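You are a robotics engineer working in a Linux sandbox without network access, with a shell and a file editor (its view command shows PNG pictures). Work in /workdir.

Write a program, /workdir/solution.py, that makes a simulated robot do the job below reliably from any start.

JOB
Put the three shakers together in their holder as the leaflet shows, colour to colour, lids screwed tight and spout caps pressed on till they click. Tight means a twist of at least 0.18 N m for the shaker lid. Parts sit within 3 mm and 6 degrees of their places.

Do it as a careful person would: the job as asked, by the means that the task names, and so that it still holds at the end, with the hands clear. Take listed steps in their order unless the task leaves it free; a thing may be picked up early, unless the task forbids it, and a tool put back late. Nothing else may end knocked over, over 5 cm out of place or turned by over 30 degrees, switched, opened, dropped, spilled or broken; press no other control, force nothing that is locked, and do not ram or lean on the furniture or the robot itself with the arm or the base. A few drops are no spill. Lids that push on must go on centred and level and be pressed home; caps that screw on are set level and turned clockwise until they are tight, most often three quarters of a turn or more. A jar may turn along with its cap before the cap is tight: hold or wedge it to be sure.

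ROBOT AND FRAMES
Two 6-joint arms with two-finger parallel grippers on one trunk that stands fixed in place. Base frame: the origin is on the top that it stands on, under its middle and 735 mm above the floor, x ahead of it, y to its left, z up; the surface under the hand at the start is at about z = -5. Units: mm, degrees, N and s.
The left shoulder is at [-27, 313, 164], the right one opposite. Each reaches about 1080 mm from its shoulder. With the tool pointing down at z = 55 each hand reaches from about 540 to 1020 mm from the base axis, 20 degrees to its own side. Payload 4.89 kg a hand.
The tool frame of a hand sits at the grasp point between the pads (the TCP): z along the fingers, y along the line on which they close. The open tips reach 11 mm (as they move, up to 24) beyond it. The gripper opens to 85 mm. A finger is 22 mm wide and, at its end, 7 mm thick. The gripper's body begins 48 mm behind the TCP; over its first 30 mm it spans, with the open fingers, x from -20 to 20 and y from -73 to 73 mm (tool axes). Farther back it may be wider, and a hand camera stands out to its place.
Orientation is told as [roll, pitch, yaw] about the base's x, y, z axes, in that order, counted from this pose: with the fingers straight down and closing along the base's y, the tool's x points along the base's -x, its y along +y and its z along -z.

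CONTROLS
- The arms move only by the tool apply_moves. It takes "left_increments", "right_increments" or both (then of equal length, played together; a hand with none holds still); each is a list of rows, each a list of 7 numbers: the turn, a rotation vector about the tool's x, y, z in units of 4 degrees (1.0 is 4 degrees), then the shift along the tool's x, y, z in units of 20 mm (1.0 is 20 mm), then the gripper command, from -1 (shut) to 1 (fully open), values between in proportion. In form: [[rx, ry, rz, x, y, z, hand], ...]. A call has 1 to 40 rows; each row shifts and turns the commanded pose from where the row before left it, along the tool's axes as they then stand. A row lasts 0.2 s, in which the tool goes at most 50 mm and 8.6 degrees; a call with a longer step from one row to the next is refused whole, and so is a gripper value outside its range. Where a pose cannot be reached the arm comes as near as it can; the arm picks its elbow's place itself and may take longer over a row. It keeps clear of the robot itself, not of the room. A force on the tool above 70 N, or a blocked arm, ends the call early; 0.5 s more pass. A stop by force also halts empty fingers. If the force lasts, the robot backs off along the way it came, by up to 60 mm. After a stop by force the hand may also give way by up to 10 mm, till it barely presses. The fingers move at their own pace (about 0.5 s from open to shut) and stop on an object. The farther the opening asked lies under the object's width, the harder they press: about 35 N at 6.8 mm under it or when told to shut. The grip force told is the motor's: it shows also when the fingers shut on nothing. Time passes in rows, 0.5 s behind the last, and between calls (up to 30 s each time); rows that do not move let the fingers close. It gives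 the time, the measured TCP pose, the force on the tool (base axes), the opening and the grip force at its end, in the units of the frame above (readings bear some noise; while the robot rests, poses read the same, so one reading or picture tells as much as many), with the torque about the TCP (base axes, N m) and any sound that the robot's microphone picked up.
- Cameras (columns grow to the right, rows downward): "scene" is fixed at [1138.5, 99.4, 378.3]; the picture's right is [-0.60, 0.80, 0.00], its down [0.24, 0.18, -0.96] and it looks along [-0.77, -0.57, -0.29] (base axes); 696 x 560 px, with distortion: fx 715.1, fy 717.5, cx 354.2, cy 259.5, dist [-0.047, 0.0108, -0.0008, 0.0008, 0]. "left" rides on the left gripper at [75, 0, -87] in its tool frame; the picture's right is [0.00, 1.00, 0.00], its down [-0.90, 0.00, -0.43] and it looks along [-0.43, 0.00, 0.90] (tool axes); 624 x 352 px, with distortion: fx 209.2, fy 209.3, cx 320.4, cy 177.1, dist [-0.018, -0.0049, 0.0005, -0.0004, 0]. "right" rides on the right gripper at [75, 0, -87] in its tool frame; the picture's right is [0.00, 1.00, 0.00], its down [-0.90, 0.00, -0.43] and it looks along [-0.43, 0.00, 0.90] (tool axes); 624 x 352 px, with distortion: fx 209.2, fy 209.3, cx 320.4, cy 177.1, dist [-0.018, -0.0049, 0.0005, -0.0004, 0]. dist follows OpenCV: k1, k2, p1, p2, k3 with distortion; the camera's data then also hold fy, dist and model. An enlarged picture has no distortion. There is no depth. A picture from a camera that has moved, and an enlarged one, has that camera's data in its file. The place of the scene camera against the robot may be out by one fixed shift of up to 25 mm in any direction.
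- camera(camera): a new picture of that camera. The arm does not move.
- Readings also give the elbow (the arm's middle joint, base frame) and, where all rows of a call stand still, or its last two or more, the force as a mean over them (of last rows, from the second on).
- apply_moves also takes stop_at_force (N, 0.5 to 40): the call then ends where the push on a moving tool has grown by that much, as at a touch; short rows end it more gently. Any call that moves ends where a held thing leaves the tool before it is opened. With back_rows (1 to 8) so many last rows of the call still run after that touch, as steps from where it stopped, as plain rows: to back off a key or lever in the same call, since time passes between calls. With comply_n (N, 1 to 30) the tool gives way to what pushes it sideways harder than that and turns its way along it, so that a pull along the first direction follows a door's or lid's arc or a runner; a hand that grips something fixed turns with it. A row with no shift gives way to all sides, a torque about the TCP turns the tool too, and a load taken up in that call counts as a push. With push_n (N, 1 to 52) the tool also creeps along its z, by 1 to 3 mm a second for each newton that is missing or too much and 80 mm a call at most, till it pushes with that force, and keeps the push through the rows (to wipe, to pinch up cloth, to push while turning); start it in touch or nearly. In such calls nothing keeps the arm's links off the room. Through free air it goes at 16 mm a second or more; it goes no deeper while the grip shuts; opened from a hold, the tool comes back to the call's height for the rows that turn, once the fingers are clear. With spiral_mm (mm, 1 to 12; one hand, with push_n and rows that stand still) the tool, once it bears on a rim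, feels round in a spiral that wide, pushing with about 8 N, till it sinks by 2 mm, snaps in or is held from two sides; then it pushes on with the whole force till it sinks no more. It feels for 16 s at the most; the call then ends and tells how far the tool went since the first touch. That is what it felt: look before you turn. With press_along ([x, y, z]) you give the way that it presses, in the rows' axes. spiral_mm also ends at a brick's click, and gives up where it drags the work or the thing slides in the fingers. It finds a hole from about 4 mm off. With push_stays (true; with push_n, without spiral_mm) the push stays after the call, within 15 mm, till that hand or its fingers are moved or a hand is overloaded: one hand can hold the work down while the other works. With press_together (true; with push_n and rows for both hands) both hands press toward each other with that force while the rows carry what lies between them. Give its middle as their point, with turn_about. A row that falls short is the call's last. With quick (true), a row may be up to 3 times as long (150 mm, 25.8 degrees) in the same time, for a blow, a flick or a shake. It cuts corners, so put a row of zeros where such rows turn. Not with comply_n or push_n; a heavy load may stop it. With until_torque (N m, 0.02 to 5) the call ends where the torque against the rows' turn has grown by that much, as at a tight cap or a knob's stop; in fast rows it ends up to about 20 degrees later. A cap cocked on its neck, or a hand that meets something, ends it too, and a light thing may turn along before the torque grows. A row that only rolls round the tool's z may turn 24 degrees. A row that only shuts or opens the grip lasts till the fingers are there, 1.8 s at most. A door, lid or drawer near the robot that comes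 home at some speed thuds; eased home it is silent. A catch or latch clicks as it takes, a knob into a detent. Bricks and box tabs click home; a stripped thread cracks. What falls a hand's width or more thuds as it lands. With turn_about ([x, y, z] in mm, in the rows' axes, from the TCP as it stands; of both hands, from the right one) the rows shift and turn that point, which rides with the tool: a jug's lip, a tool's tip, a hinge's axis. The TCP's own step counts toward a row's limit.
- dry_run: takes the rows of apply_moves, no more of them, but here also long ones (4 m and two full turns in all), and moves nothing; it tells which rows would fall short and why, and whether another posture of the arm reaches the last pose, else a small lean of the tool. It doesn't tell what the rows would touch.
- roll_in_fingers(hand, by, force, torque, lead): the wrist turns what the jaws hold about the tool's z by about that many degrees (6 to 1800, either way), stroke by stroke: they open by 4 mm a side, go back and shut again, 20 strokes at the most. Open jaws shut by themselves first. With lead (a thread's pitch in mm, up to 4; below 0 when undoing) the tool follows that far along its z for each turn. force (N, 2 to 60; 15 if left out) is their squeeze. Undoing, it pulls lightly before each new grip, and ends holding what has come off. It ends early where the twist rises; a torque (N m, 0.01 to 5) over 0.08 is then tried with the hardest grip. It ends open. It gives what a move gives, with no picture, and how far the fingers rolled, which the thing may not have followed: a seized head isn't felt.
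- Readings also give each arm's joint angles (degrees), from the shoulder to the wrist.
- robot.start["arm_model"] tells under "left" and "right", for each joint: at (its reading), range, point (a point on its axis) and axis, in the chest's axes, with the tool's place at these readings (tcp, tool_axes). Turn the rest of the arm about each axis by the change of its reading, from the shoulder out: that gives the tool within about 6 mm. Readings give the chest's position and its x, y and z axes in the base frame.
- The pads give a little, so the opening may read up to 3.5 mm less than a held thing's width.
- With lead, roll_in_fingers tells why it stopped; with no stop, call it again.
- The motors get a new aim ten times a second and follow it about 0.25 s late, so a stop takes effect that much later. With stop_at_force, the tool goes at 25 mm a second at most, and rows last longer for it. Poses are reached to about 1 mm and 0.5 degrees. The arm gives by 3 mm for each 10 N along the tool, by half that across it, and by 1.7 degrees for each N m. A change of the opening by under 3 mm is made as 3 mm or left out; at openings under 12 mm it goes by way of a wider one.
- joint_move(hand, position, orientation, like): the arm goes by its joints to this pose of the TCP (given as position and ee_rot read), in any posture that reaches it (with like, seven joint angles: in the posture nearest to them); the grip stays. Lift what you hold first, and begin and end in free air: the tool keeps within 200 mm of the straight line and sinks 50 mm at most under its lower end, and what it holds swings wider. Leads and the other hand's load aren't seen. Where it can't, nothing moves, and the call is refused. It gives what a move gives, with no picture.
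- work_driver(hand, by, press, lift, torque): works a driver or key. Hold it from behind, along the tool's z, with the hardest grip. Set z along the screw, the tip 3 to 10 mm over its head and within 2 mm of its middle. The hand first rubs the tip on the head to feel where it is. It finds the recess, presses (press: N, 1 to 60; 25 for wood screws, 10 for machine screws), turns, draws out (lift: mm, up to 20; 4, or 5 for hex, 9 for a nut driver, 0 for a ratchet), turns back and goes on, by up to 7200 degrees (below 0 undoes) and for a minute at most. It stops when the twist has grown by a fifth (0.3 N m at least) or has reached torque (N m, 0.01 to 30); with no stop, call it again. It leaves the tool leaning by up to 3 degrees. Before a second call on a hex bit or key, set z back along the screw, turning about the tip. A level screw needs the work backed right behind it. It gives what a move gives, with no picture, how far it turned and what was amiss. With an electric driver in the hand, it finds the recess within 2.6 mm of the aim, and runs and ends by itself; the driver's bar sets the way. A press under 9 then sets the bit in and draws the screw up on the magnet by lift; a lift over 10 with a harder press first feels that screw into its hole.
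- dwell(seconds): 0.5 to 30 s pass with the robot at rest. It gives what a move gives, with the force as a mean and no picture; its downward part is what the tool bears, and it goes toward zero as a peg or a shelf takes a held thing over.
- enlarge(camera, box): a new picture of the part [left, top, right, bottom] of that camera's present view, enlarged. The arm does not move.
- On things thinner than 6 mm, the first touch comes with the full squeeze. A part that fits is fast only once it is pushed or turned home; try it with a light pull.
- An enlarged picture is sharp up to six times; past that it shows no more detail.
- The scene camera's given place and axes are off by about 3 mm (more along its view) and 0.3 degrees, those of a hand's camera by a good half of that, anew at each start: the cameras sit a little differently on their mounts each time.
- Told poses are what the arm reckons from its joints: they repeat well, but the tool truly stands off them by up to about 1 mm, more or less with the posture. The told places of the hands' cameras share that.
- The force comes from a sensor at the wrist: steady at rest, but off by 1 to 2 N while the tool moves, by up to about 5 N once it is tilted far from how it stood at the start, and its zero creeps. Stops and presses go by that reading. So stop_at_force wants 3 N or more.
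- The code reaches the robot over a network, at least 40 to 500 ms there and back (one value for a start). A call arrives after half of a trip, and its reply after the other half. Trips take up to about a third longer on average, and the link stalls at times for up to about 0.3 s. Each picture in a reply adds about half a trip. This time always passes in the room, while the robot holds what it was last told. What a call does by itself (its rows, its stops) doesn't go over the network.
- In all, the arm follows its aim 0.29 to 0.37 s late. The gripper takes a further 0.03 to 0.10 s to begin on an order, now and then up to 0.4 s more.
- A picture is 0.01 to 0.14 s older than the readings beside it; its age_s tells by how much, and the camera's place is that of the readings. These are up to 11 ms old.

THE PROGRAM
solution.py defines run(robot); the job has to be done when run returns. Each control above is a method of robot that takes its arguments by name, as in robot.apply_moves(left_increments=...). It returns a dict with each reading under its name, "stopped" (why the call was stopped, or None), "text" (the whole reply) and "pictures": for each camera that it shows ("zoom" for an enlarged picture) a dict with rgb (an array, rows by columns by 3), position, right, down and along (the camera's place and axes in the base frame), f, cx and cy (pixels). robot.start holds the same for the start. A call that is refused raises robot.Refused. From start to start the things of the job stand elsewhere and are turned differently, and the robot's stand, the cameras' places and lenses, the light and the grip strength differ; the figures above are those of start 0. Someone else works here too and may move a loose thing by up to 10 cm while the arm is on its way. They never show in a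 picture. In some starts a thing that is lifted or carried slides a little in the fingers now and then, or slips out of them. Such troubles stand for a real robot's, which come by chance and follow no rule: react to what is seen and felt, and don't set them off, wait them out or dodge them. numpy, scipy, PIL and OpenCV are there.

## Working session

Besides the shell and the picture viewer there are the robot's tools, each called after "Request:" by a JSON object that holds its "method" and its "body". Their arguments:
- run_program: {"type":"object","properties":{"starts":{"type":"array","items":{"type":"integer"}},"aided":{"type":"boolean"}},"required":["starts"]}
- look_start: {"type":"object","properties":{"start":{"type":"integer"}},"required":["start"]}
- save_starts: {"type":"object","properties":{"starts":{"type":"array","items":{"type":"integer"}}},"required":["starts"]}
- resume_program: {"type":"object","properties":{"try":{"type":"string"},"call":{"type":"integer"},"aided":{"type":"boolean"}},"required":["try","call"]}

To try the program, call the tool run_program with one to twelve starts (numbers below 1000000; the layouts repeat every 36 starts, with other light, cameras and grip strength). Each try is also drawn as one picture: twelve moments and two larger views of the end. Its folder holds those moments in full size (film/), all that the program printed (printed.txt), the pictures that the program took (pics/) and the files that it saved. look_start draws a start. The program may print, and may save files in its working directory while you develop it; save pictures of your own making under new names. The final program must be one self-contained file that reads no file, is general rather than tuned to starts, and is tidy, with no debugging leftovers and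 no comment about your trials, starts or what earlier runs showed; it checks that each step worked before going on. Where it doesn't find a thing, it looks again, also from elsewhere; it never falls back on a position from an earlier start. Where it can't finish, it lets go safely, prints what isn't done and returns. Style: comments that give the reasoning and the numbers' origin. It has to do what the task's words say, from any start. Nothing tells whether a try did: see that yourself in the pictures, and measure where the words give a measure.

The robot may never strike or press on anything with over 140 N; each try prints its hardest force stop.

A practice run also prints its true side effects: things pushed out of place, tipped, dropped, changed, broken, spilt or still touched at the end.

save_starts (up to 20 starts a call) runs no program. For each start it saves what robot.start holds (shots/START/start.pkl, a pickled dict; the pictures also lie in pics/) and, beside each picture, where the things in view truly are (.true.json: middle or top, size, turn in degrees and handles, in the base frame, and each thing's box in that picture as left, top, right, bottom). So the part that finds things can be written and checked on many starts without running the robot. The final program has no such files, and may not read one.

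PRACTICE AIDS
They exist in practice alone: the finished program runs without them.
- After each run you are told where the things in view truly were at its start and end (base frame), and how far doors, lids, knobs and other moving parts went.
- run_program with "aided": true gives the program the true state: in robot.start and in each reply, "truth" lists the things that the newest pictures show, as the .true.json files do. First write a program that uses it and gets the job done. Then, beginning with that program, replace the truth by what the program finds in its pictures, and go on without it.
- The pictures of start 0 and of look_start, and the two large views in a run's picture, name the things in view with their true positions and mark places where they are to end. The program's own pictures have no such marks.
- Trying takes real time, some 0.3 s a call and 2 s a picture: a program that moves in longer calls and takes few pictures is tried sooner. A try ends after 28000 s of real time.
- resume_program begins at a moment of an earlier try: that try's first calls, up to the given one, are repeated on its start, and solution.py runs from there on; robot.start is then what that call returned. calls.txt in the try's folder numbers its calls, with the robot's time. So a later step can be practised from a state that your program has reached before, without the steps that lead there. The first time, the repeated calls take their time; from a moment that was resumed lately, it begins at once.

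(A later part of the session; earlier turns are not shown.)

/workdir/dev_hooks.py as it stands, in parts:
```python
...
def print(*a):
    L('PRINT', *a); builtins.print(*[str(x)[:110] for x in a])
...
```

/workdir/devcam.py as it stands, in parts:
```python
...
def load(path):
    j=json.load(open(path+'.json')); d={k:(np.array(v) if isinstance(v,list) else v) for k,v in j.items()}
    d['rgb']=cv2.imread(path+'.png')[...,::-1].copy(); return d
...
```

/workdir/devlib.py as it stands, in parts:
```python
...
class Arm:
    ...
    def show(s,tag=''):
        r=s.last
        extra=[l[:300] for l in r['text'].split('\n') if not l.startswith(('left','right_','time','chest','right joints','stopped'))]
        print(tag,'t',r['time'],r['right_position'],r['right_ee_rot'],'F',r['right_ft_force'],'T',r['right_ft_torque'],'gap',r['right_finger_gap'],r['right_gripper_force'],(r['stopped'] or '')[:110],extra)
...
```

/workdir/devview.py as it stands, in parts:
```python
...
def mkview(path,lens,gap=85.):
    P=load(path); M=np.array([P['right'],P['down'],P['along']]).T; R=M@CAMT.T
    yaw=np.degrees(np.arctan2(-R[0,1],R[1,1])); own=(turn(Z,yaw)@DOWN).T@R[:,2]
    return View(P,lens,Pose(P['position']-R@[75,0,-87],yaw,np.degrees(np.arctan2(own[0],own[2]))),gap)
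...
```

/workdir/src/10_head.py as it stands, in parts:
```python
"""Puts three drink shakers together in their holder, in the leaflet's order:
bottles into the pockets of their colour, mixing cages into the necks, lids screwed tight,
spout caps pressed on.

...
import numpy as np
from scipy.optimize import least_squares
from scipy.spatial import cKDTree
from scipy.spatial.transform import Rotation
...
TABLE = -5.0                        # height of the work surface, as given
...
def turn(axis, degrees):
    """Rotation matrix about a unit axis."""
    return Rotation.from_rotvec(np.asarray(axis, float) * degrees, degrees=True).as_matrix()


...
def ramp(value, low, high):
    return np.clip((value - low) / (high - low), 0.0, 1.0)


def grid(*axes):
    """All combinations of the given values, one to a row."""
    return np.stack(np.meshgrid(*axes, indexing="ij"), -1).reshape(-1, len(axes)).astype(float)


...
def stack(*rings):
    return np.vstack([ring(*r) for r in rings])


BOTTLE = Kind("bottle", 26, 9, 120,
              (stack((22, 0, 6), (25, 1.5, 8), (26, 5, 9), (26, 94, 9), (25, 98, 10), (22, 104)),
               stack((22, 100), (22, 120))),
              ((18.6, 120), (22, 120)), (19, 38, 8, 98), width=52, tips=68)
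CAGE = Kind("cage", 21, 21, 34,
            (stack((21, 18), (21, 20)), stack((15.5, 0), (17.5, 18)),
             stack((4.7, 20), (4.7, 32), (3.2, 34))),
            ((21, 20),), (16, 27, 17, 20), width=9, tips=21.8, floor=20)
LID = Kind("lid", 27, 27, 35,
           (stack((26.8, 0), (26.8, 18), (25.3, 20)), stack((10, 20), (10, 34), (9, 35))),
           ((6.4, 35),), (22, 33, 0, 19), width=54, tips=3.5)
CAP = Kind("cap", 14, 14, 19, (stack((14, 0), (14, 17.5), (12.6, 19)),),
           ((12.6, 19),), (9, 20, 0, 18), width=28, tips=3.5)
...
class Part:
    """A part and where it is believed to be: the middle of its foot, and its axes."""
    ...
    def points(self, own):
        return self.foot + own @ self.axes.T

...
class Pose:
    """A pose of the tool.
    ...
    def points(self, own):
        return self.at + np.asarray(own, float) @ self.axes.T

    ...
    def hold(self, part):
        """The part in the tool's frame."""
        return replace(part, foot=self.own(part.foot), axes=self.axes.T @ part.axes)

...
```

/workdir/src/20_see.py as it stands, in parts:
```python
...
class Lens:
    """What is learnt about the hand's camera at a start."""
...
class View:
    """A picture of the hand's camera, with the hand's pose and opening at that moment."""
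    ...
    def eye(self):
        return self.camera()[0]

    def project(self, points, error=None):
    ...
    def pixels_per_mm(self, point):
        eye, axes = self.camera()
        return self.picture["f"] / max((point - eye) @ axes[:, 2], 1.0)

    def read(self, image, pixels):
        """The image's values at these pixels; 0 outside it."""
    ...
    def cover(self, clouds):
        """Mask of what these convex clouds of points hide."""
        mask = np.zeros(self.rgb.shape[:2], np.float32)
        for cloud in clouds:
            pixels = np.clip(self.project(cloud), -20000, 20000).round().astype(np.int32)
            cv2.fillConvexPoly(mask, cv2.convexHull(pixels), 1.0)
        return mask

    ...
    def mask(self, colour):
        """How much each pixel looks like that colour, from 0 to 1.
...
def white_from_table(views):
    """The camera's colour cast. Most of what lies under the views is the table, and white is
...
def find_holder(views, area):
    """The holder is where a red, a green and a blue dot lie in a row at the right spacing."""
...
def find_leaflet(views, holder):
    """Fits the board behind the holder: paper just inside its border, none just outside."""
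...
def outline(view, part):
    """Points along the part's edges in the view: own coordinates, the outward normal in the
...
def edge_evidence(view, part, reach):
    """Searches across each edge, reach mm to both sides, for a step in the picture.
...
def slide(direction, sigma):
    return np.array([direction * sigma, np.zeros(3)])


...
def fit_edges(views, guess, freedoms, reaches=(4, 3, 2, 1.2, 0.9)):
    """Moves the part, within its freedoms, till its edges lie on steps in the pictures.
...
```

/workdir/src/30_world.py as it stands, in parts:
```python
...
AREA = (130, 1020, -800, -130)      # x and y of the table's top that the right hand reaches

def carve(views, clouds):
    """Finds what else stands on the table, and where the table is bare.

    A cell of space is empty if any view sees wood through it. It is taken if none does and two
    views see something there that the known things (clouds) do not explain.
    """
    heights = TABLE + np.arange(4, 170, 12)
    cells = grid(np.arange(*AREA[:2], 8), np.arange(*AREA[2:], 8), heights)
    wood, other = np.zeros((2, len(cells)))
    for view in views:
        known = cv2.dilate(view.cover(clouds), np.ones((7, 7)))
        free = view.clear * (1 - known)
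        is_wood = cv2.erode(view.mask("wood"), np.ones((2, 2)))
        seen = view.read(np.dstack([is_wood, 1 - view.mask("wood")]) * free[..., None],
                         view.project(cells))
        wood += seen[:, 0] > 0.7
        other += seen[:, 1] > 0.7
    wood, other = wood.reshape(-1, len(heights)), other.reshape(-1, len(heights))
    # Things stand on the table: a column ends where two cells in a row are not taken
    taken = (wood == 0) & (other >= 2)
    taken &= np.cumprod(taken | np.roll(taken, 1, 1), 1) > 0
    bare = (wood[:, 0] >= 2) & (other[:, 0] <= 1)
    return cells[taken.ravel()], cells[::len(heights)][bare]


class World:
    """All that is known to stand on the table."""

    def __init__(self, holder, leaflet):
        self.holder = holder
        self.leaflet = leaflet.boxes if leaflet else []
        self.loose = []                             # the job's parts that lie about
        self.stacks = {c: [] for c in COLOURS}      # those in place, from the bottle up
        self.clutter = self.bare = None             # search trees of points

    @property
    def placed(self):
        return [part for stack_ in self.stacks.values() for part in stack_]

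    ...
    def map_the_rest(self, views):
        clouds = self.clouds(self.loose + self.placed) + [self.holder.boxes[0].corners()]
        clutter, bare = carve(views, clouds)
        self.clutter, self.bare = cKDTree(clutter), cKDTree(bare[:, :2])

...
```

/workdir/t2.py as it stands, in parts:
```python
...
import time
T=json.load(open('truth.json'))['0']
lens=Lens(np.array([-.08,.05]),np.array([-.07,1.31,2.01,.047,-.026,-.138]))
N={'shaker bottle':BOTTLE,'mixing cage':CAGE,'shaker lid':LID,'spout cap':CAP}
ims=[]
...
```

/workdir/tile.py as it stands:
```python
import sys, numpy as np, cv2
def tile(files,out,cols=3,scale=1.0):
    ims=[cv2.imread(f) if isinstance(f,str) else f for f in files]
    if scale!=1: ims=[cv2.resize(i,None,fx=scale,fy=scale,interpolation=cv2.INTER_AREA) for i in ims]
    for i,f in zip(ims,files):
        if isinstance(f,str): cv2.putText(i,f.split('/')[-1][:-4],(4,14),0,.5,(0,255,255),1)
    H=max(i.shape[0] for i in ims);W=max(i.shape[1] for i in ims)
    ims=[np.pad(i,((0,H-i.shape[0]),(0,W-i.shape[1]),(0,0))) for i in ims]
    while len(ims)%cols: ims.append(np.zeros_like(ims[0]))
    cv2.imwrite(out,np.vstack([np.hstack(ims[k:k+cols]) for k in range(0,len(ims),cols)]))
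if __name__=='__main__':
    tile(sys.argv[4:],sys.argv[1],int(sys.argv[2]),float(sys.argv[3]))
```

```bash
cd /workdir && grep -v inspect runs/016_start40/log.txt | sed -n 5,40p | cut -c1-200; cd runs/016_start40; python3 ../../tile.py ../../view/a.png 3 .7 ov014.jpg ov015.jpg ov016.jpg
```

```text
  98.0 Holder(dot=array([ 464.4, -460.9,   31. ]), yaw=np.float64(0.17352942010187195), order=('blue', 'green', 'red')) [-0.09, 0.02] [0.12, 0.25, -0.78, -0.01, -0.01, -0.01]
  98.0 pick blue bottle
  98.0   chose [ 196.9 -491.7   86.4] [-221.4  -25.     0. ] 70 room 50.9
 108.2   see[13] measure blue bottle foot [ 192.7 -488.    -5. ] d [-0.7  0.6  0. ] tilt 0.0 m 0.79
 114.7     mv 14 stop_a=6 [ 195.6 -491.    85.9] [-219.2  -24.9    0.1] F [0.0, 0.2, -0.7] Tz 0.05 gap 69.9 
 114.7   see[14] measure blue bottle foot [ 192.1 -488.1   -5. ] d [-0.7 -0.1  0. ] tilt 0.0 m 0.76
 119.4     mv 1  [ 195.6 -490.9   87.2] [-218.5  -24.8   -0.3] F [-0.2, 0.2, -0.3] Tz 0.04 gap 52.1 
 119.4   see[15] pick blue bottle foot [ 191.  -488.8   -5. ] d [-1.  -0.7  0. ] tilt 0.0 m 0.70
 119.4 place blue
 119.4   chose [ 381.4 -498.9   93.2] [-179.8  -24.8    0. ] 66 room 37.8
 125.7   see[16] measure_held blue bottle foot [ 386.6 -415.7  138.6] d [ 9.9 -0.  -1.1] tilt 10.5 m 0.57
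 125.7 SETBACK in place the blue bottle does not sit in the fingers as it was taken
 125.7 PRINT Setback: the blue bottle does not sit in the fingers as it was taken
 125.7 recover
 125.7 put_down
 125.7   chose [ 430.3 -365.1   87.2] [-165.   -24.8    0. ] 66 room 58.9
 132.5     mv 12 stop_a=5 [ 430.  -365.4   91.2] [-164.9  -24.6    0. ] F [0.6, 0.0, 0.2] Tz 0.02 gap 52.1 stopped in row 8 : the force on the tool changed by as much as was asked
 133.7     mv 1  [ 430.  -365.4   91.2] [-164.9  -24.6    0. ] F [0.6, -0.1, -0.2] Tz 0.02 gap 65.9 
 138.2     mv 1  [ 430.  -365.3  194.9] [-164.9  -24.6    0. ] F [0.2, 0.3, -0.4] Tz 0.02 gap 84.8 
 138.2 survey
 214.6   loose 12 clutter 2481
 214.6 pick blue bottle
 214.6   chose [ 425.5 -368.1   83.6] [15.2  0.   0. ] 70 room 37.7
 218.6   see[29] measure blue bottle foot [ 425.6 -367.8   -5. ] d [0.1 0.3 0. ] tilt 0.0 m 0.80
 224.0     mv 14 stop_a=6 [ 425.7 -368.2   83.5] [14.7 -0.1  0.1] F [0.4, 0.2, 0.3] Tz 0.0 gap 69.9 
 224.0   see[30] measure blue bottle foot [ 425.9 -367.5   -5. ] d [0.3 0.3 0. ] tilt 0.0 m 0.68
 233.6     mv 1  [ 425.6 -368.    83.3] [14.7 -0.1  0.1] F [0.5, -0.2, 0.4] Tz 0.02 gap 52.1 
 233.6   see[31] pick blue bottle foot [ 426.  -368.5   -5. ] d [ 0.1 -1.   0. ] tilt 0.0 m 0.61
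 233.6 place blue
 233.6   chose [ 376.2 -499.8   89.3] [ 0.2 -0.1  0. ] 66 room 22.7
 236.3     mv 16  [ 424.9 -367.4  227.5] [14.7  0.   0.1] F [1.0, 0.3, -0.4] Tz 0.0 gap 0.0 stopped in row 7 : the held thing left the tool
 236.3 SETBACK in place a move was stopped in row 7 (right hand): the held thing left the tool; the commanded pose is now the measured one
 236.3 PRINT Setback: a move was stopped in row 7 (right hand): the held thing left the tool; the commanded pose is now the measured one
 236.3 recover
 239.2     mv 1  [ 425.  -367.3  227.2] [14.8  0.   0.1] F [0.8, 0.2, -0.5] Tz 0.0 gap 85.3 
 239.2 survey
```

View /workdir/view/a.png

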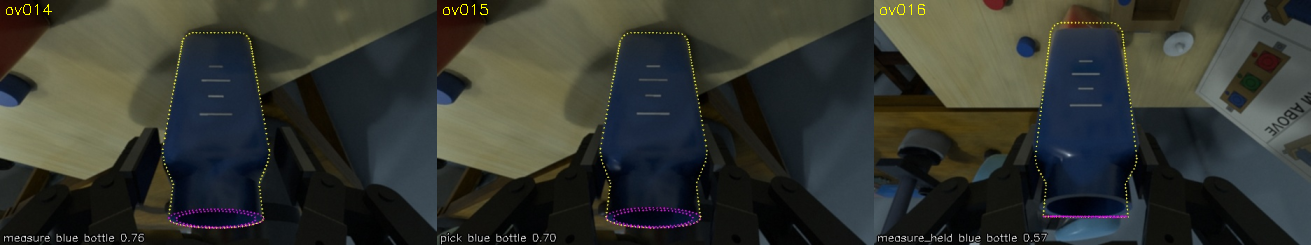

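```bash
cd /workdir && grep -A6 "pick red cap" runs/016_start44/log.txt | head -8 | cut -c1-200; grep -A5 "pick red lid" runs/016_start42/log.txt | cut -c1-200; cat > t4.py <<'E'
from devview import *
ims=[]
for s in (44,42):
    d=f'runs/016_start{s}'
    c=np.load(sorted(glob.glob(d+'/clutter*.npy'),key=lambda f:int(f.split('clutter')[1][:-4]))[0])
    m=np.zeros((352,624,3),np.uint8)
    for x,y,z in c[np.argsort(c[:,2])]:
        cv2.rectangle(m,(int((x-130)*.62),int((-130-y)*.5)),(int((x-130)*.62)+4,int((-130-y)*.5)+3),cv2.applyColorMap(np.uint8([[z*1.5+20]]),cv2.COLORMAP_JET)[0,0].tolist(),-1)
    ims.append(m)
    fs=sorted(glob.glob(d+'/pics/*right.png'))[2:8]
    V=[mkview(f[:-4],Lens()) for f in fs]
    for v in sorted(V,key=lambda v:-v.hand.at[0])[:2]: ims.append(np.ascontiguousarray(v.picture['rgb'][...,::-1]))
tile(ims,'view/a.png',3)
E
python3 t4.py
```

```text
 840.5 pick red cap
 840.5   chose [ 744.7 -396.5   22.1] [60.  0.  0.] 46 room 85.6
 846.0   see[90] measure red cap foot [ 744.4 -396.8   -5. ] d [-0.3 -0.3  0. ] tilt 0.0 m 1.00
 848.6   see[91] measure red cap foot [ 744.1 -396.7   -5. ] d [-0.3  0.1  0. ] tilt 0.0 m 1.00
 854.1     mv 2  [ 743.8 -396.2   47.9] [59.9  0.  -0.3] F [-8.4, 6.5, 3.8] Tz 0.13 gap 45.5 
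 856.7     mv 2  [ 743.7 -396.2   48.1] [60.2  0.  -0.2] F [-12.9, 8.1, 6.1] Tz 0.11 gap 45.5 
 858.0     mv 7 stop_a=6 [ 743.7 -396.7   47.2] [60.2 -0.1 -1. ] F [-1.6, 0.5, 0.4] Tz -0.04 gap 45.5 stopped in row 3 : the force on the tool changed by as much as was asked
--
 733.5 pick red lid
 733.5   chose [ 950.2 -365.    18.8] [-90.   0.   0.] 72 room 50.1
 740.4   see[77] measure red lid foot [ 950.1 -364.8   -5. ] d [-0.2  0.2  0. ] tilt 0.0 m 1.00
 742.9   see[78] measure red lid foot [ 950. -365.   -5.] d [-0.1 -0.2  0. ] tilt 0.0 m 1.00
 749.2     mv 10 stop_a=6 [ 950.8 -365.9   33.6] [-90.3  -0.3   0. ] F [-0.1, 0.4, 1.4] Tz -0.01 gap 72.3 stopped in row 9 : the force on the tool changed by as much as was asked
 749.2 SETBACK in pick the fingers met something on their way down to the red lid
--
 800.4 pick red lid
 800.4   chose [ 949.9 -365.    18.8] [-15.   0.   0.] 72 room 16.7
 806.1   see[83] measure red lid foot [ 950.1 -365.    -5. ] d [ 0.2 -0.   0. ] tilt 0.0 m 1.00
 809.1     mv 3  [ 951.5 -366.5   81.7] [-15.2  -1.8  -3.5] F [-2.4, 1.1, 33.3] Tz -0.12 gap 76.5 
 809.1 SETBACK in pick the arm fell short of its aim
 809.1 PRINT Setback: the arm fell short of its aim
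```

View /workdir/view/a.png

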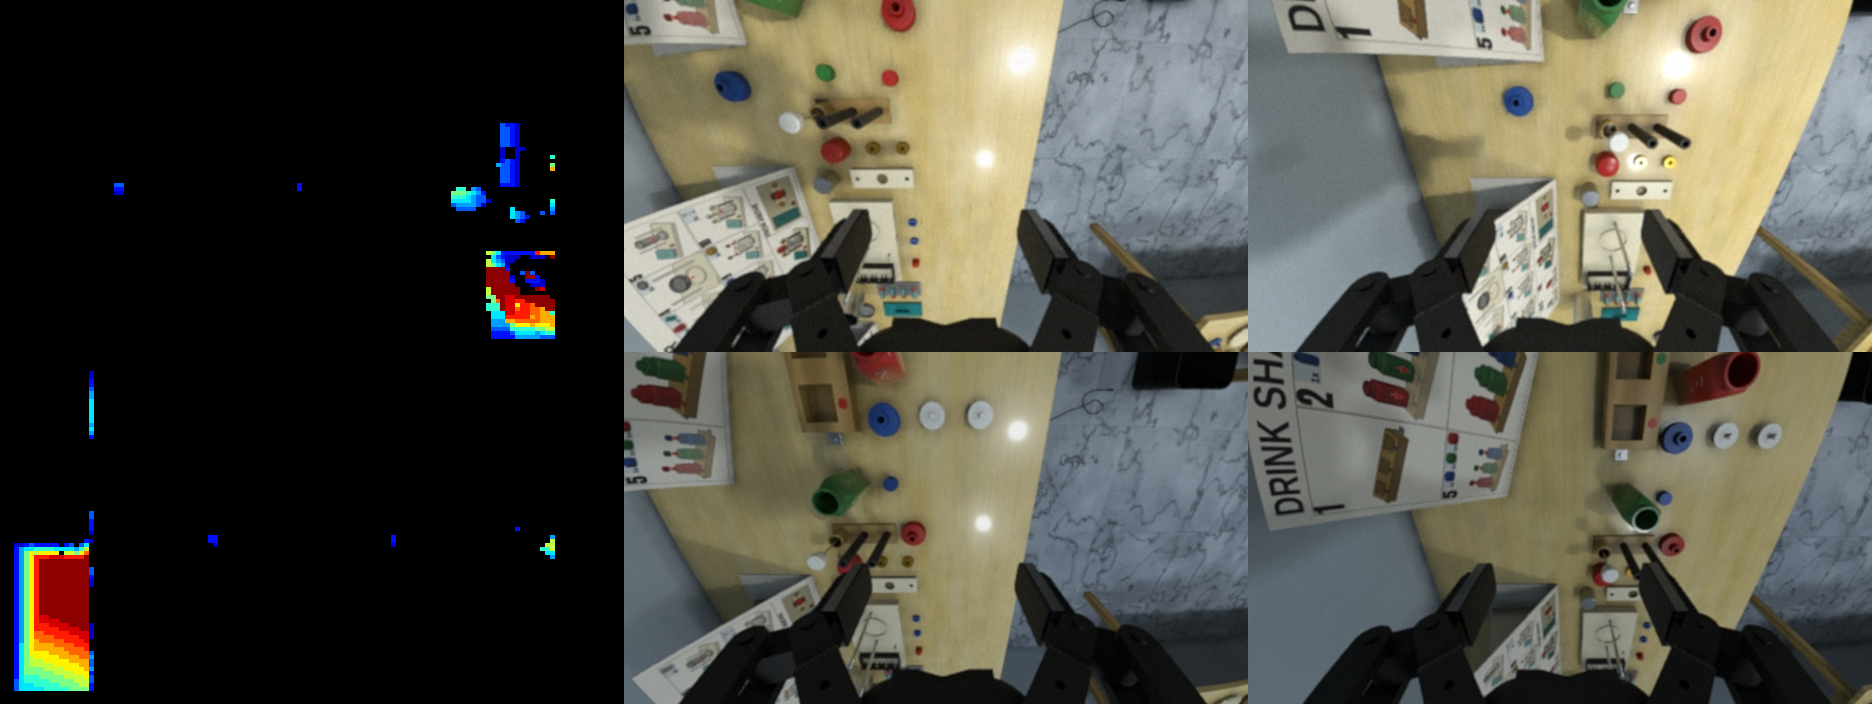

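```bash
cd /workdir && python3 - <<'E'
s=open('src/30_world.py').read()
a=s.index('def carve'); b=s.index('class World')
s=s[:a]+'''def carve(views, clouds):
    """Finds what else stands on the table, and where the table is bare, in cells of 6 mm.

    A cell is empty if the views see wood through it, and taken if they see something else that
    the known things (clouds) do not explain. All under a taken cell counts as taken, for a thin
    stem or a wooden foot does not show.
    """
    layers = []
    for view in views:
        unexplained = view.clear * (1 - cv2.dilate(view.cover(clouds), np.ones((7, 7))))
        wood = cv2.erode(view.mask("wood"), np.ones((3, 3)))
        layers.append(np.dstack([wood, 1 - wood]) * unexplained[..., None])

    def votes(cells):
        return np.array([v.read(layer, v.project(cells)) > 0.7 for v, layer in zip(views, layers)])

    ground = grid(np.arange(0, 1500, 6), np.arange(-1000, 0, 6), [TABLE])
    wood, other = votes(ground).sum(0).T
    bare = ((wood >= 2) & (wood > 2 * other)).reshape(250, -1)
    patches, _ = ndimage.label(ndimage.binary_opening(bare, iterations=2))
    bare = ground[patches.ravel() == np.bincount(patches[patches > 0]).argmax()]
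    edges = ConvexHull(bare[:, :2]).equations

    heights = TABLE + np.arange(5, 200, 10)
    cells = grid(np.arange(AREA[0], AREA[1] + 100, 6), np.arange(*AREA[2:], 6), heights)
    seen = votes(cells)
    for view, vote in zip(views, seen):
        # A cell that shows against the floor beside the table is no evidence
        rays = cells[vote[:, 1]] - view.eye
        ends = view.eye[:2] + rays[:, :2] * (TABLE - view.eye[2]) / rays[:, 2:]
        vote[vote[:, 1], 1] = (ends @ edges[:, :2].T + edges[:, 2]).max(1) < -12
    wood, other = seen.sum(0).T
    taken = ((other >= 3) & (wood == 0)).reshape(-1, len(heights))
    taken = np.cumsum(taken[:, ::-1], 1)[:, ::-1] > 0
    return cells[taken.ravel()], bare


'''+s[b:]
open('src/30_world.py','w').write(s)
s=open('src/10_head.py').read()
s=s.replace("from scipy.optimize","from scipy import ndimage\nfrom scipy.optimize").replace("import cKDTree","import ConvexHull, cKDTree")
open('src/10_head.py','w').write(s)
E
cat > t4.py <<'E'
from devview import *
import time,sys
T=json.load(open('truth.json')); N={'shaker bottle':BOTTLE,'mixing cage':CAGE,'shaker lid':LID,'spout cap':CAP}
ims=[]
for d in sorted(glob.glob('runs/008_*'))+sorted(glob.glob('runs/016_*')):
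    s=int(d.split('start')[1]); tr=T[str(s%36)]; lens=Lens()
    fs=sorted(glob.glob(d+'/pics/*right.png')); fs=fs[1:7] if '008' in d else fs[2:8]
    V=[mkview(f[:-4],lens) for f in fs]; lens.white=white_from_table(V)
    h=find_holder(V,AREA); w=World(h,find_leaflet(V,h))
    w.loose=[Part(N[t['name']],'red',np.array([*t['centre'][:2],-5.]),turn(Z,t['yaw'])) for t in tr if t['name'] in N]
    t0=time.time(); w.map_the_rest(V); dt=time.time()-t0
    c=w.clutter.data
    px=[t['centre'][0] for t in tr if t['name'] in('post sleeve','whisk')]
    px=px[0] if px else h.dot[0]+338
    cov=[round(w.clutter.query(np.array([px,y,z]))[0]) for y,z in((-425,112),(-475,112),(-525,108))]
    print(s,round(px-h.dot[0]),cov,'n',len(c),'stray',(c[:,0]<px-30).sum(),round(dt,1))
    m=np.zeros((230,330,3),np.uint8); f=lambda x,y:(int((x-130)/3),int((-120-y)/3))
    for x,y in w.bare.data: cv2.rectangle(m,f(x,y),np.add(f(x,y),1).tolist(),(60,60,60),-1)
    for x,y,z in c[np.argsort(c[:,2])]: cv2.rectangle(m,f(x,y),np.add(f(x,y),1).tolist(),cv2.applyColorMap(np.uint8([[z*1.2+20]]),cv2.COLORMAP_JET)[0,0].tolist(),-1)
    for p in w.loose: cv2.circle(m,f(*p.foot[:2]),int(p.kind.radius/3),(255,255,255))
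    cv2.putText(m,str(s),(2,12),0,.4,(0,255,255)); ims.append(m)
tile(ims,'view/a.png',6)
E
python3 t4.py
```

```text
0 340 [5, 4, 4] n 11707 stray 15 0.4
13 338 [4, 3, 3] n 5386 stray 148 0.4
19 341 [22, 7, 2] n 20164 stray 89 0.4
22 338 [4, 3, 3] n 10593 stray 135 0.4
25 338 [18, 3, 3] n 17409 stray 82 0.4
29 338 [45, 3, 3] n 15794 stray 29 0.4
32 338 [20, 7, 2] n 15314 stray 16 0.4
34 338 [5, 4, 4] n 15313 stray 17 0.3
4 338 [22, 7, 2] n 17649 stray 38 0.4
6 338 [4, 3, 3] n 7532 stray 157 0.4
7 338 [22, 6, 2] n 15514 stray 0 0.3
8 338 [22, 5, 2] n 19497 stray 104 0.4
36 338 [5, 4, 4] n 11843 stray 35 0.4
40 338 [32, 6, 2] n 14855 stray 38 0.4
42 338 [4, 3, 3] n 8026 stray 306 0.4
43 338 [33, 8, 3] n 14373 stray 0 0.4
44 339 [6, 5, 2] n 14878 stray 58 0.3
49 338 [4, 3, 3] n 4361 stray 134 0.3
```

View /workdir/view/a.png

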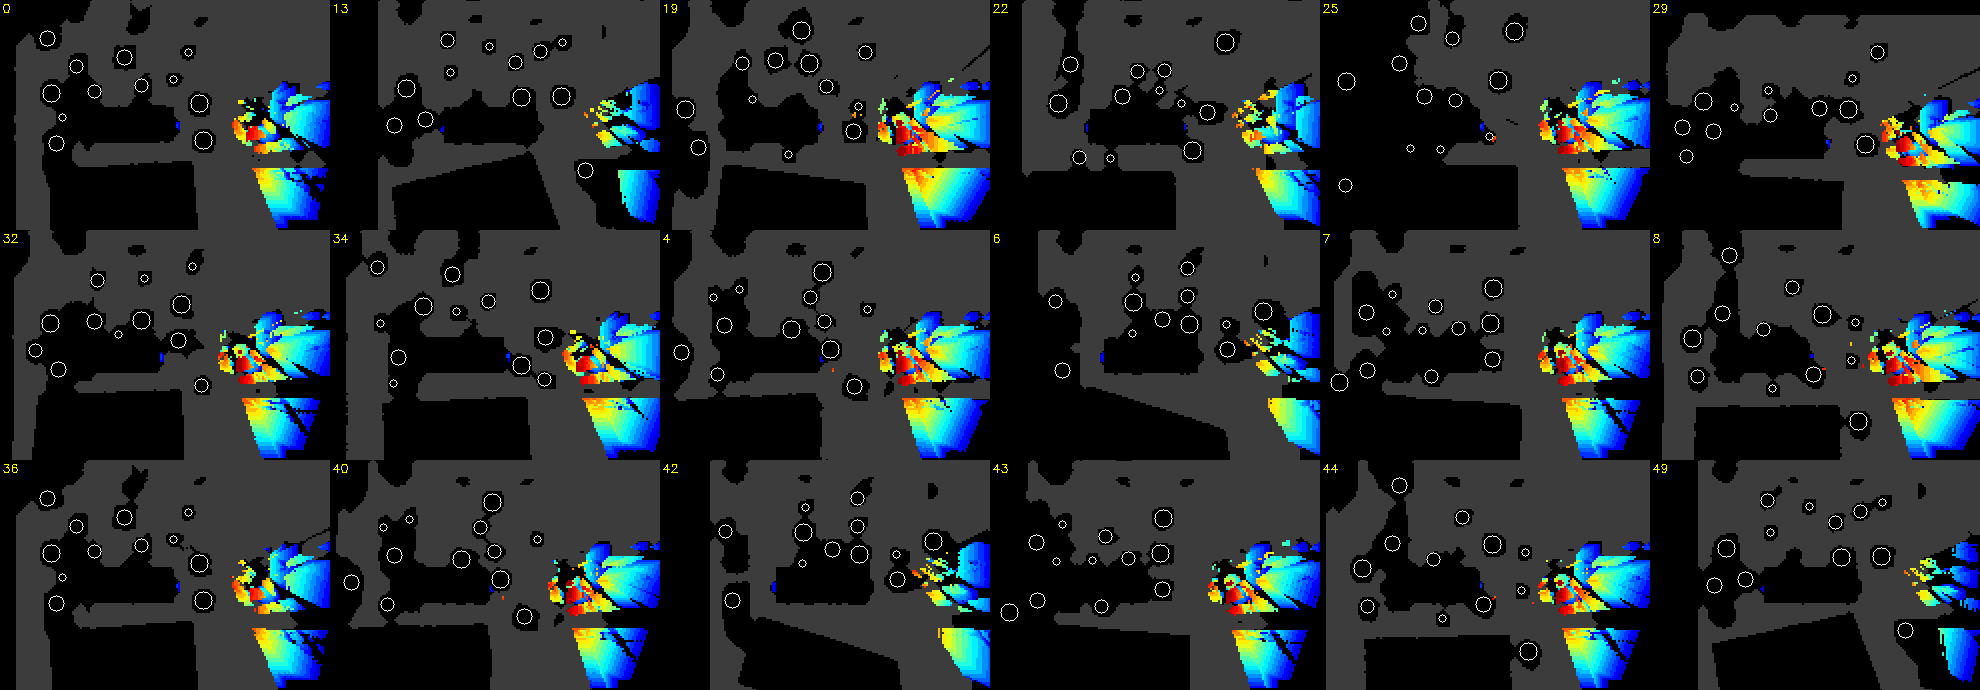

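```bash
cd /workdir && grep -A12 "place blue" runs/016_start36/log.txt | tail -9 | cut -c1-200; grep -B1 -A8 "^ *[0-9.]* press" runs/016_start49/log.txt | head -12| cut -c1-200;  grep "inspect.*bottle" runs/016_start43/log.txt | head -6 | cut -c1-120; grep -A22 "^ *[0-9.]* screw blue" runs/016_start49/log.txt | cut -c1-150; f(){ printf "runs/016_start$1/ov%03d.jpg " $(grep -E "$2" runs/016_start$1/log.txt | sed 's/.*see\[\([0-9]*\).*/\1/' | head -$3); }; python3 tile.py view/a.png 3 .7 $(f 36 "(place|measure) blue cap.* 1[23]" 2) $(f 43 "(place|measure) green cap.* 1[23]" 2) $(f 43 "inspect red bottle" 2)
```

```text
 731.5 recover
 734.9     mv 1  [ 428.  -500.   194.9] [-74.9  -0.3   0.2] F [-0.2, 0.1, -0.1] Tz -0.02 gap 85.3 
 734.9 survey
 766.3   see[83] inspect red cap foot [ 693.8 -277.6   -5. ] d [1.4 2.  0. ] tilt 0.0 m 1.00
 769.6   see[84] inspect green cap foot [ 651.1 -357.8   -5. ] d [0.7 1.2 0. ] tilt 0.0 m 0.99
 769.6   loose 2 clutter 2149
 769.6 PRINT Setback: the blue cap was not found
 769.6 recover
 772.6     mv 1  [ 650.8 -359.2  310.2] [0.1 0.  0.1] F [0.1, 0.0, -0.2] Tz -0.01 gap 85.3 
 668.9   see[82] measure blue cap foot [ 526.8 -497.7  131.5] d [0.4 1.1 0. ] tilt 0.0 m 0.64
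 668.9 press blue cap
 668.9   chose [ 526.8 -497.7  174.3] [-90.   0.   0.] 0.0 room 7.8
 670.6     mv 1  [ 526.7 -498.   186.9] [-90.1  -0.7  -0. ] F [0.4, 0.0, 0.0] Tz 0.0 gap 0.0 
 682.0     mv 9 stop_a=4 [ 526.9 -497.5  172.5] [-89.9   0.2   0.2] F [0.4, 0.1, 1.0] Tz 0.01 gap 0.0 stopped in row 7 : the force on the tool changed by as much as was asked
 684.0     mv 6 push_n=20 [ 527.4 -497.5  171.2] [-89.9   0.1   0.3] F [-3.2, 2.0, 19.9] Tz 0.01 gap 0.0  heard: snap
 685.7 pick green cap
 685.7   chose [ 826.4 -247.4   22.1] [-90.   0.   0.] 46 room 96.6
 691.6   see[83] measure green cap foot [ 827.9 -247.7   -5. ] d [ 1.5 -0.3  0. ] tilt 0.0 m 0.91
 693.8   see[84] measure green cap foot [ 827.7 -247.5   -5. ] d [-0.2  0.2  0. ] tilt 0.0 m 0.89
--
 727.3   see[89] measure green cap foot [ 614.8 -497.3  131.5] d [0.2 1.7 0. ] tilt 0.0 m 0.61
  40.9   see[6] inspect red bottle foot [ 270.6 -371.5   -5. ] d [ 4.2 -2.2  0. ] tilt 0.0 m 0.37
  48.3   see[8] inspect green bottle foot [ 643.5 -509.    -5. ] d [-3.1  2.6  0. ] tilt 0.0 m 0.85
  52.9   see[9] inspect blue bottle foot [ 268.9 -541.8   -5. ] d [1.4 3.2 0. ] tilt 0.0 m 0.84
  66.4   see[13] inspect red bottle foot [ 610.3 -379.8   -5. ] d [-3.  -1.5  0. ] tilt 0.0 m 0.14
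  70.4   see[14] inspect red bottle foot [ 847.8 -531.2   -5. ] d [-6.5  0.9  0. ] tilt 0.0 m 0.18
 230.4   see[34] inspect red bottle foot [ 279.4 -376.4   -5. ] d [0.4 0.6 0. ] tilt 0.0 m 0.92
 353.2 screw blue lid
 373.0     mv 1  [ 526.5 -499.2  136.3] [141.8   0.1  -0.2] F [-0.3, 0.0, 0.3] Tz 0.0 gap 52.8 
 381.6     mv 39 push_n=6 until_=0.12 [ 526.7 -499.7  133.7] [-170.     0.2   -0.2] F [-1.0, -0.4, 5.0] Tz 0.04 gap 52.8 
 383.2     mv 1  [ 526.7 -499.6  133.6] [-170.     0.1   -0.2] F [0.2, -0.2, 0.2] Tz 0.01 gap 68.0 
 399.9     mv 1  [ 526.1 -499.6  133.8] [141.9   0.3   0.2] F [-0.1, 0.0, 0.1] Tz 0.0 gap 53.2 
 408.6     mv 40 push_n=6 until_=0.12 [ 527.2 -499.5  132.7] [-18.1   0.    0.3] F [0.2, -0.2, 6.7] Tz 0.03 gap 53.2 
 413.1     mv 39 push_n=6 until_=0.12 [ 527.  -499.7  131.8] [-88.5  -0.    0.4] F [0.3, -0.6, 0.5] Tz -0.03 gap 53.2 stopped in row 20 : the torque g
 416.7     mv 2  [ 526.9 -500.2  131.9] [-91.8  -0.1   0.3] F [-0.2, -2.0, -0.1] Tz 0.51 gap 53.2 
 417.9     mv 1  [ 526.9 -500.2  131.8] [-92.9  -0.1   0.3] F [-0.6, -0.2, -0.1] Tz 0.01 gap 68.0 
 419.7   see[59] measure blue lid foot [ 526.5 -498.8  107.7] d [0.1 0.5 0. ] tilt 0.0 m 0.82
 419.7 pick green lid
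 419.7   chose [ 357.9 -383.7   18.8] [-90.   0.   0.] 72 room 14.2
 424.0   see[60] measure green lid foot [ 359.4 -383.5   -5. ] d [1.5 0.2 0. ] tilt 0.0 m 1.00
 426.2   see[61] measure green lid foot [ 359.6 -383.2   -5. ] d [0.2 0.3 0. ] tilt 0.0 m 1.00
 431.6     mv 10 stop_a=6 [ 359.5 -383.    19. ] [-90.    0.2   0.2] F [0.1, 0.2, -0.1] Tz 0.0 gap 71.8 
 431.6   see[62] measure green lid foot [ 359.4 -383.2   -5. ] d [-0.2  0.   0. ] tilt 0.0 m 1.00
 437.3     mv 1  [ 359.6 -382.8   18.6] [-90.   -0.2  -0.1] F [0.1, -0.2, 0.3] Tz 0.0 gap 53.6 
 437.3   see[63] pick green lid foot [ 359.1 -383.2   -5. ] d [-0.3 -0.1  0. ] tilt 0.0 m 0.99
 437.3 place green
 437.3   chose [ 615.6 -499.   135.8] [-89.9  -0.2   0. ] 68 room 14.3
 444.4   see[64] measure_held green lid foot [ 614.5 -414.3  148.4] d [-0.  -0.  -0.5] tilt 1.2 m 1.00
 454.6     mv 9 stop_a=5 comply=3 [ 615.6 -498.4  136.1] [-89.8  -1.2   0.1] F [0.0, 0.0, 1.8] Tz 0.03 gap 53.6 stopped in row 8 : the force on the to
 454.6   short -0.2
```

View /workdir/view/a.png

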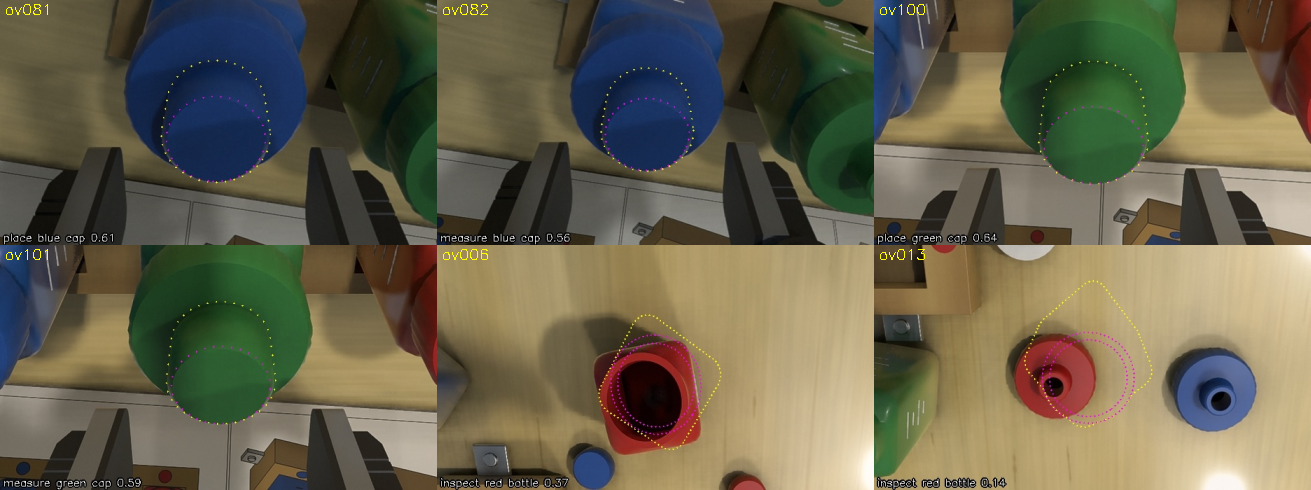

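```bash
cd /workdir && cat > fitlib.py <<'E'
from devview import *
import pickle,re
KN={k.name:k for k in (BOTTLE,CAGE,LID,CAP)}
def fits(d):
    w,e,F=pickle.load(open(d+'/fits.pkl','rb')); lens=Lens(w,e)
    for n,who,kind,col,foot,axes,m,pic,png,at,ang,gap in F:
        pic=dict(pic,rgb=cv2.imdecode(png,1))
        yield n,who,Part(KN[kind],col,foot,axes),m,View(pic,lens,Pose(at,*ang),gap)
E
cat > t5.py <<'E'
from fitlib import *
import collections,sys
np.set_printoptions(precision=2,suppress=True)
S=collections.defaultdict(list)
for d in sorted(glob.glob(sys.argv[1])):
    F=list(fits(d))
    for i,(n,who,p,m,v) in enumerate(F):
        if who=='pick' and abs(v.hand.lean)<3 and m>.6:
            k=1 if p.kind is BOTTLE else 2
            seq=F[i-k-1:i+1]
            if any(s[1]!='measure' for s in seq[:-1]): continue
            vs=[s[4] for s in seq[:-1]]
            ref,_=fit_edges(vs,seq[-2][2],[slide(X,3),slide(Y,3),slide(Z,3)],(2,1.2,.9))
            row=[ref.foot[2]+5]
            for s in seq:
                q,_=fit_edges([s[4]],s[2],[slide(X,3),slide(Y,3),slide(Z,5)],(2,1.2,.9))
                row+= [q.foot[2]+5, (s[2].foot-seq[0][2].foot)@v.hand.axes[:,0]]
            S[p.kind.name].append(row)
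        if who=='measure_held' and F[i-1][1]=='pick' and abs(v.hand.lean)<3:
            a=F[i-1][4].hand.hold(F[i-1][2]); b=v.hand.hold(p)
            S['held '+p.kind.name].append([*(b.foot-a.foot),np.degrees(b.axes[0,2]-a.axes[0,2]),m])
    L=open(d+'/log.txt').read()
    for kind,sh in re.findall(r'measure_held \w+ (\w+).*\n(?:.*mv.*\n)+?.*short (\S+)',L): S['short '+kind].append([float(sh)])
for k in sorted(S):
    a=np.array(S[k]); print(k,len(a),'med',np.median(a,0),'sd',a.std(0))
print(np.array(S['short bottle']).ravel())
E
python3 t5.py 'runs/016*'; grep -h "Holder(" runs/016*/log.txt | cut -c8-200 | sed 's/order=.*))//'
```

```text
bottle 13 med [-0.56 -0.87  0.   -0.66 -0.31 -0.77 -0.12] sd [0.23 0.24 0.   0.21 0.28 0.18 0.28]
cage 12 med [0.8  2.38 0.   1.29 0.2  1.05 0.2  1.12 0.4 ] sd [0.26 0.27 0.   0.27 0.19 0.22 0.17 0.21 0.16]
cap 8 med [-1.1  -2.5   0.   -1.76  0.13 -1.07  0.26 -1.14  0.27] sd [0.33 0.53 0.   0.45 0.21 0.39 0.25 0.33 0.23]
held bottle 14 med [ 0.13  0.23  0.73 -0.39  0.86] sd [0.69 0.45 0.31 0.16 0.07]
held cage 12 med [ 0.49 -0.05 -1.09  0.26  0.84] sd [0.23 0.24 0.3  0.39 0.01]
held cap 8 med [-0.39 -0.08  1.06 -0.39  0.83] sd [0.56 0.13 0.52 0.12 0.1 ]
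held lid 9 med [ 0.01 -0.01  0.87 -1.17  0.96] sd [0.22 0.25 0.22 0.18 0.02]
lid 9 med [-1.43 -3.11  0.   -1.86  0.31 -1.13  0.17 -1.27  0.24] sd [0.27 0.73 0.   0.33 0.18 0.2  0.31 0.23 0.25]
short bottle 15 med [-0.7] sd [6.07]
short cage 15 med [1.1] sd [0.29]
short cap 9 med [-2.8] sd [0.27]
short lid 14 med [-0.25] sd [0.38]
[-1.1 -0.5 -0.3 -0.9 -0.8 -0.5 -0.4 -1.  23.6 -1.  -0.7 -0.9 -0.7 -0.7
 -0.5]
Holder(dot=array([ 515.4, -461.1,   31. ]), yaw=np.float64(0.07909143727613371),  [-0.03, -0.0] [1.43, -1.83, 1.78, -0.05, -0.16, -0.09]
Holder(dot=array([ 464.4, -460.9,   31. ]), yaw=np.float64(0.17352942010187195),  [-0.09, 0.02] [0.12, 0.25, -0.78, -0.01, -0.01, -0.01]
Holder(dot=array([ 614.5, -459.8,   31. ]), yaw=np.float64(0.041570595082010824),  [-0.04, 0.01] [0.65, -1.38, -0.77, 0.09, 0.07, -0.01]
Holder(dot=array([ 464.9, -460.8,   31. ]), yaw=np.float64(-0.0709644487417358),  [0.02, -0.04] [0.92, 1.01, -0.77, -0.21, 0.05, -0.01]
Holder(dot=array([ 464.6, -460.8,   31. ]), yaw=np.float64(0.04271705830160204),  [-0.02, -0.02] [0.3, 0.16, 0.79, 0.07, -0.12, -0.07]
Holder(dot=array([ 614.5, -459.7,   31. ]), yaw=np.float64(0.12005868802440087),  [-0.08, 0.09] [0.22, -0.18, -0.86, -0.3, -0.01, -0.0]
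```

```bash
cd /workdir && cat > t6.py <<'E'
from fitlib import *
from scipy.optimize import minimize
import sys
np.set_printoptions(precision=2,suppress=True)
def mk(name,t):
    if name=='bottle':
        w,c,sh,R,r,top=t
        return replace(BOTTLE,pieces=(stack((w-4,0,c-3),(w-1,1.5,c-1),(w,5,c),(w,sh,c),(w-1,sh+4,c+1),(R,104)),stack((R,100),(R,top))),creases=((r,top),(R,top)))
    if name=='cage':
        R,z,b=t
        return replace(CAGE,pieces=(stack((R,z-2),(R,z)),stack((b,0),(17.5,18)),CAGE.pieces[2]),creases=((R,z),))
    if name=='lid':
        R,r2,z,h,top=t
        return replace(LID,pieces=(stack((R,0),(R,z-2),(r2,z)),stack((10,20),(10,top-1),(9,top))),creases=((h,top),))
    R,r,top=t
    return replace(CAP,pieces=(stack((R,0),(R,top-1.5),(r,top)),),creases=((r,top),))
F=[f for d in sorted(glob.glob('runs/016*')) for f in fits(d) if f[1] in('measure','pick') and f[2].foot[2]<-4 and f[3]>.6]
import __main__
for name,t in (('lid',[26.5,25.3,20,6.4,35]),('cap',[13.9,12.5,19]),('cage',[21.2,20,15.5]),('bottle',[26,9,94,22,18.6,120])):
    G=[(p,v) for n,who,p,m,v in F if p.kind.name==name][::2][:22]; t=np.array(t,float)
    for v in G: v[1].rgb_t=None
    for it in range(2):
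        K=mk(name,t); G=[(fit_edges([v],replace(p,kind=K),[slide(X,3),slide(Y,3)],(1.2,.9))[0],v) for p,v in G]
        def res(t):
            K=mk(name,t); out=[]
            for (p,v),(q,n,w) in zip(G,E):
                own,nn,_=outline(v,replace(p,kind=K)); px=v.project(p.points(own)); d,i=cKDTree(px).query(q)
                out.append(((q-px[i])*nn[i]).sum(1)/v.pixels_per_mm(p.middle)*w)
            return np.concatenate(out)
        E=[]
        for p,v in G:
            own,px,n,off,ev=edge_evidence(v,p,.9); b=ev.argmax(1); E.append((px+n*off[b][:,None],n,ramp(ev.max(1),.15,.6)))
        r=least_squares(res,t,loss='cauchy',f_scale=.15,diff_step=.004,max_nfev=6); t=r.x
    print(name,t,np.median(np.abs(r.fun)).round(3),flush=True)
E
time python3 t6.py
```

```text
lid [26.49 24.47 19.78  6.36 35.34] 0.142
cap [13.76 12.55 19.02] 0.06
cage [21.22 20.   15.5 ] 0.003
bottle [ 25.98   9.59  95.56  21.78  18.49 119.88] 0.071
real	0m10.040s
user	0m10.007s
sys	0m0.819s
```

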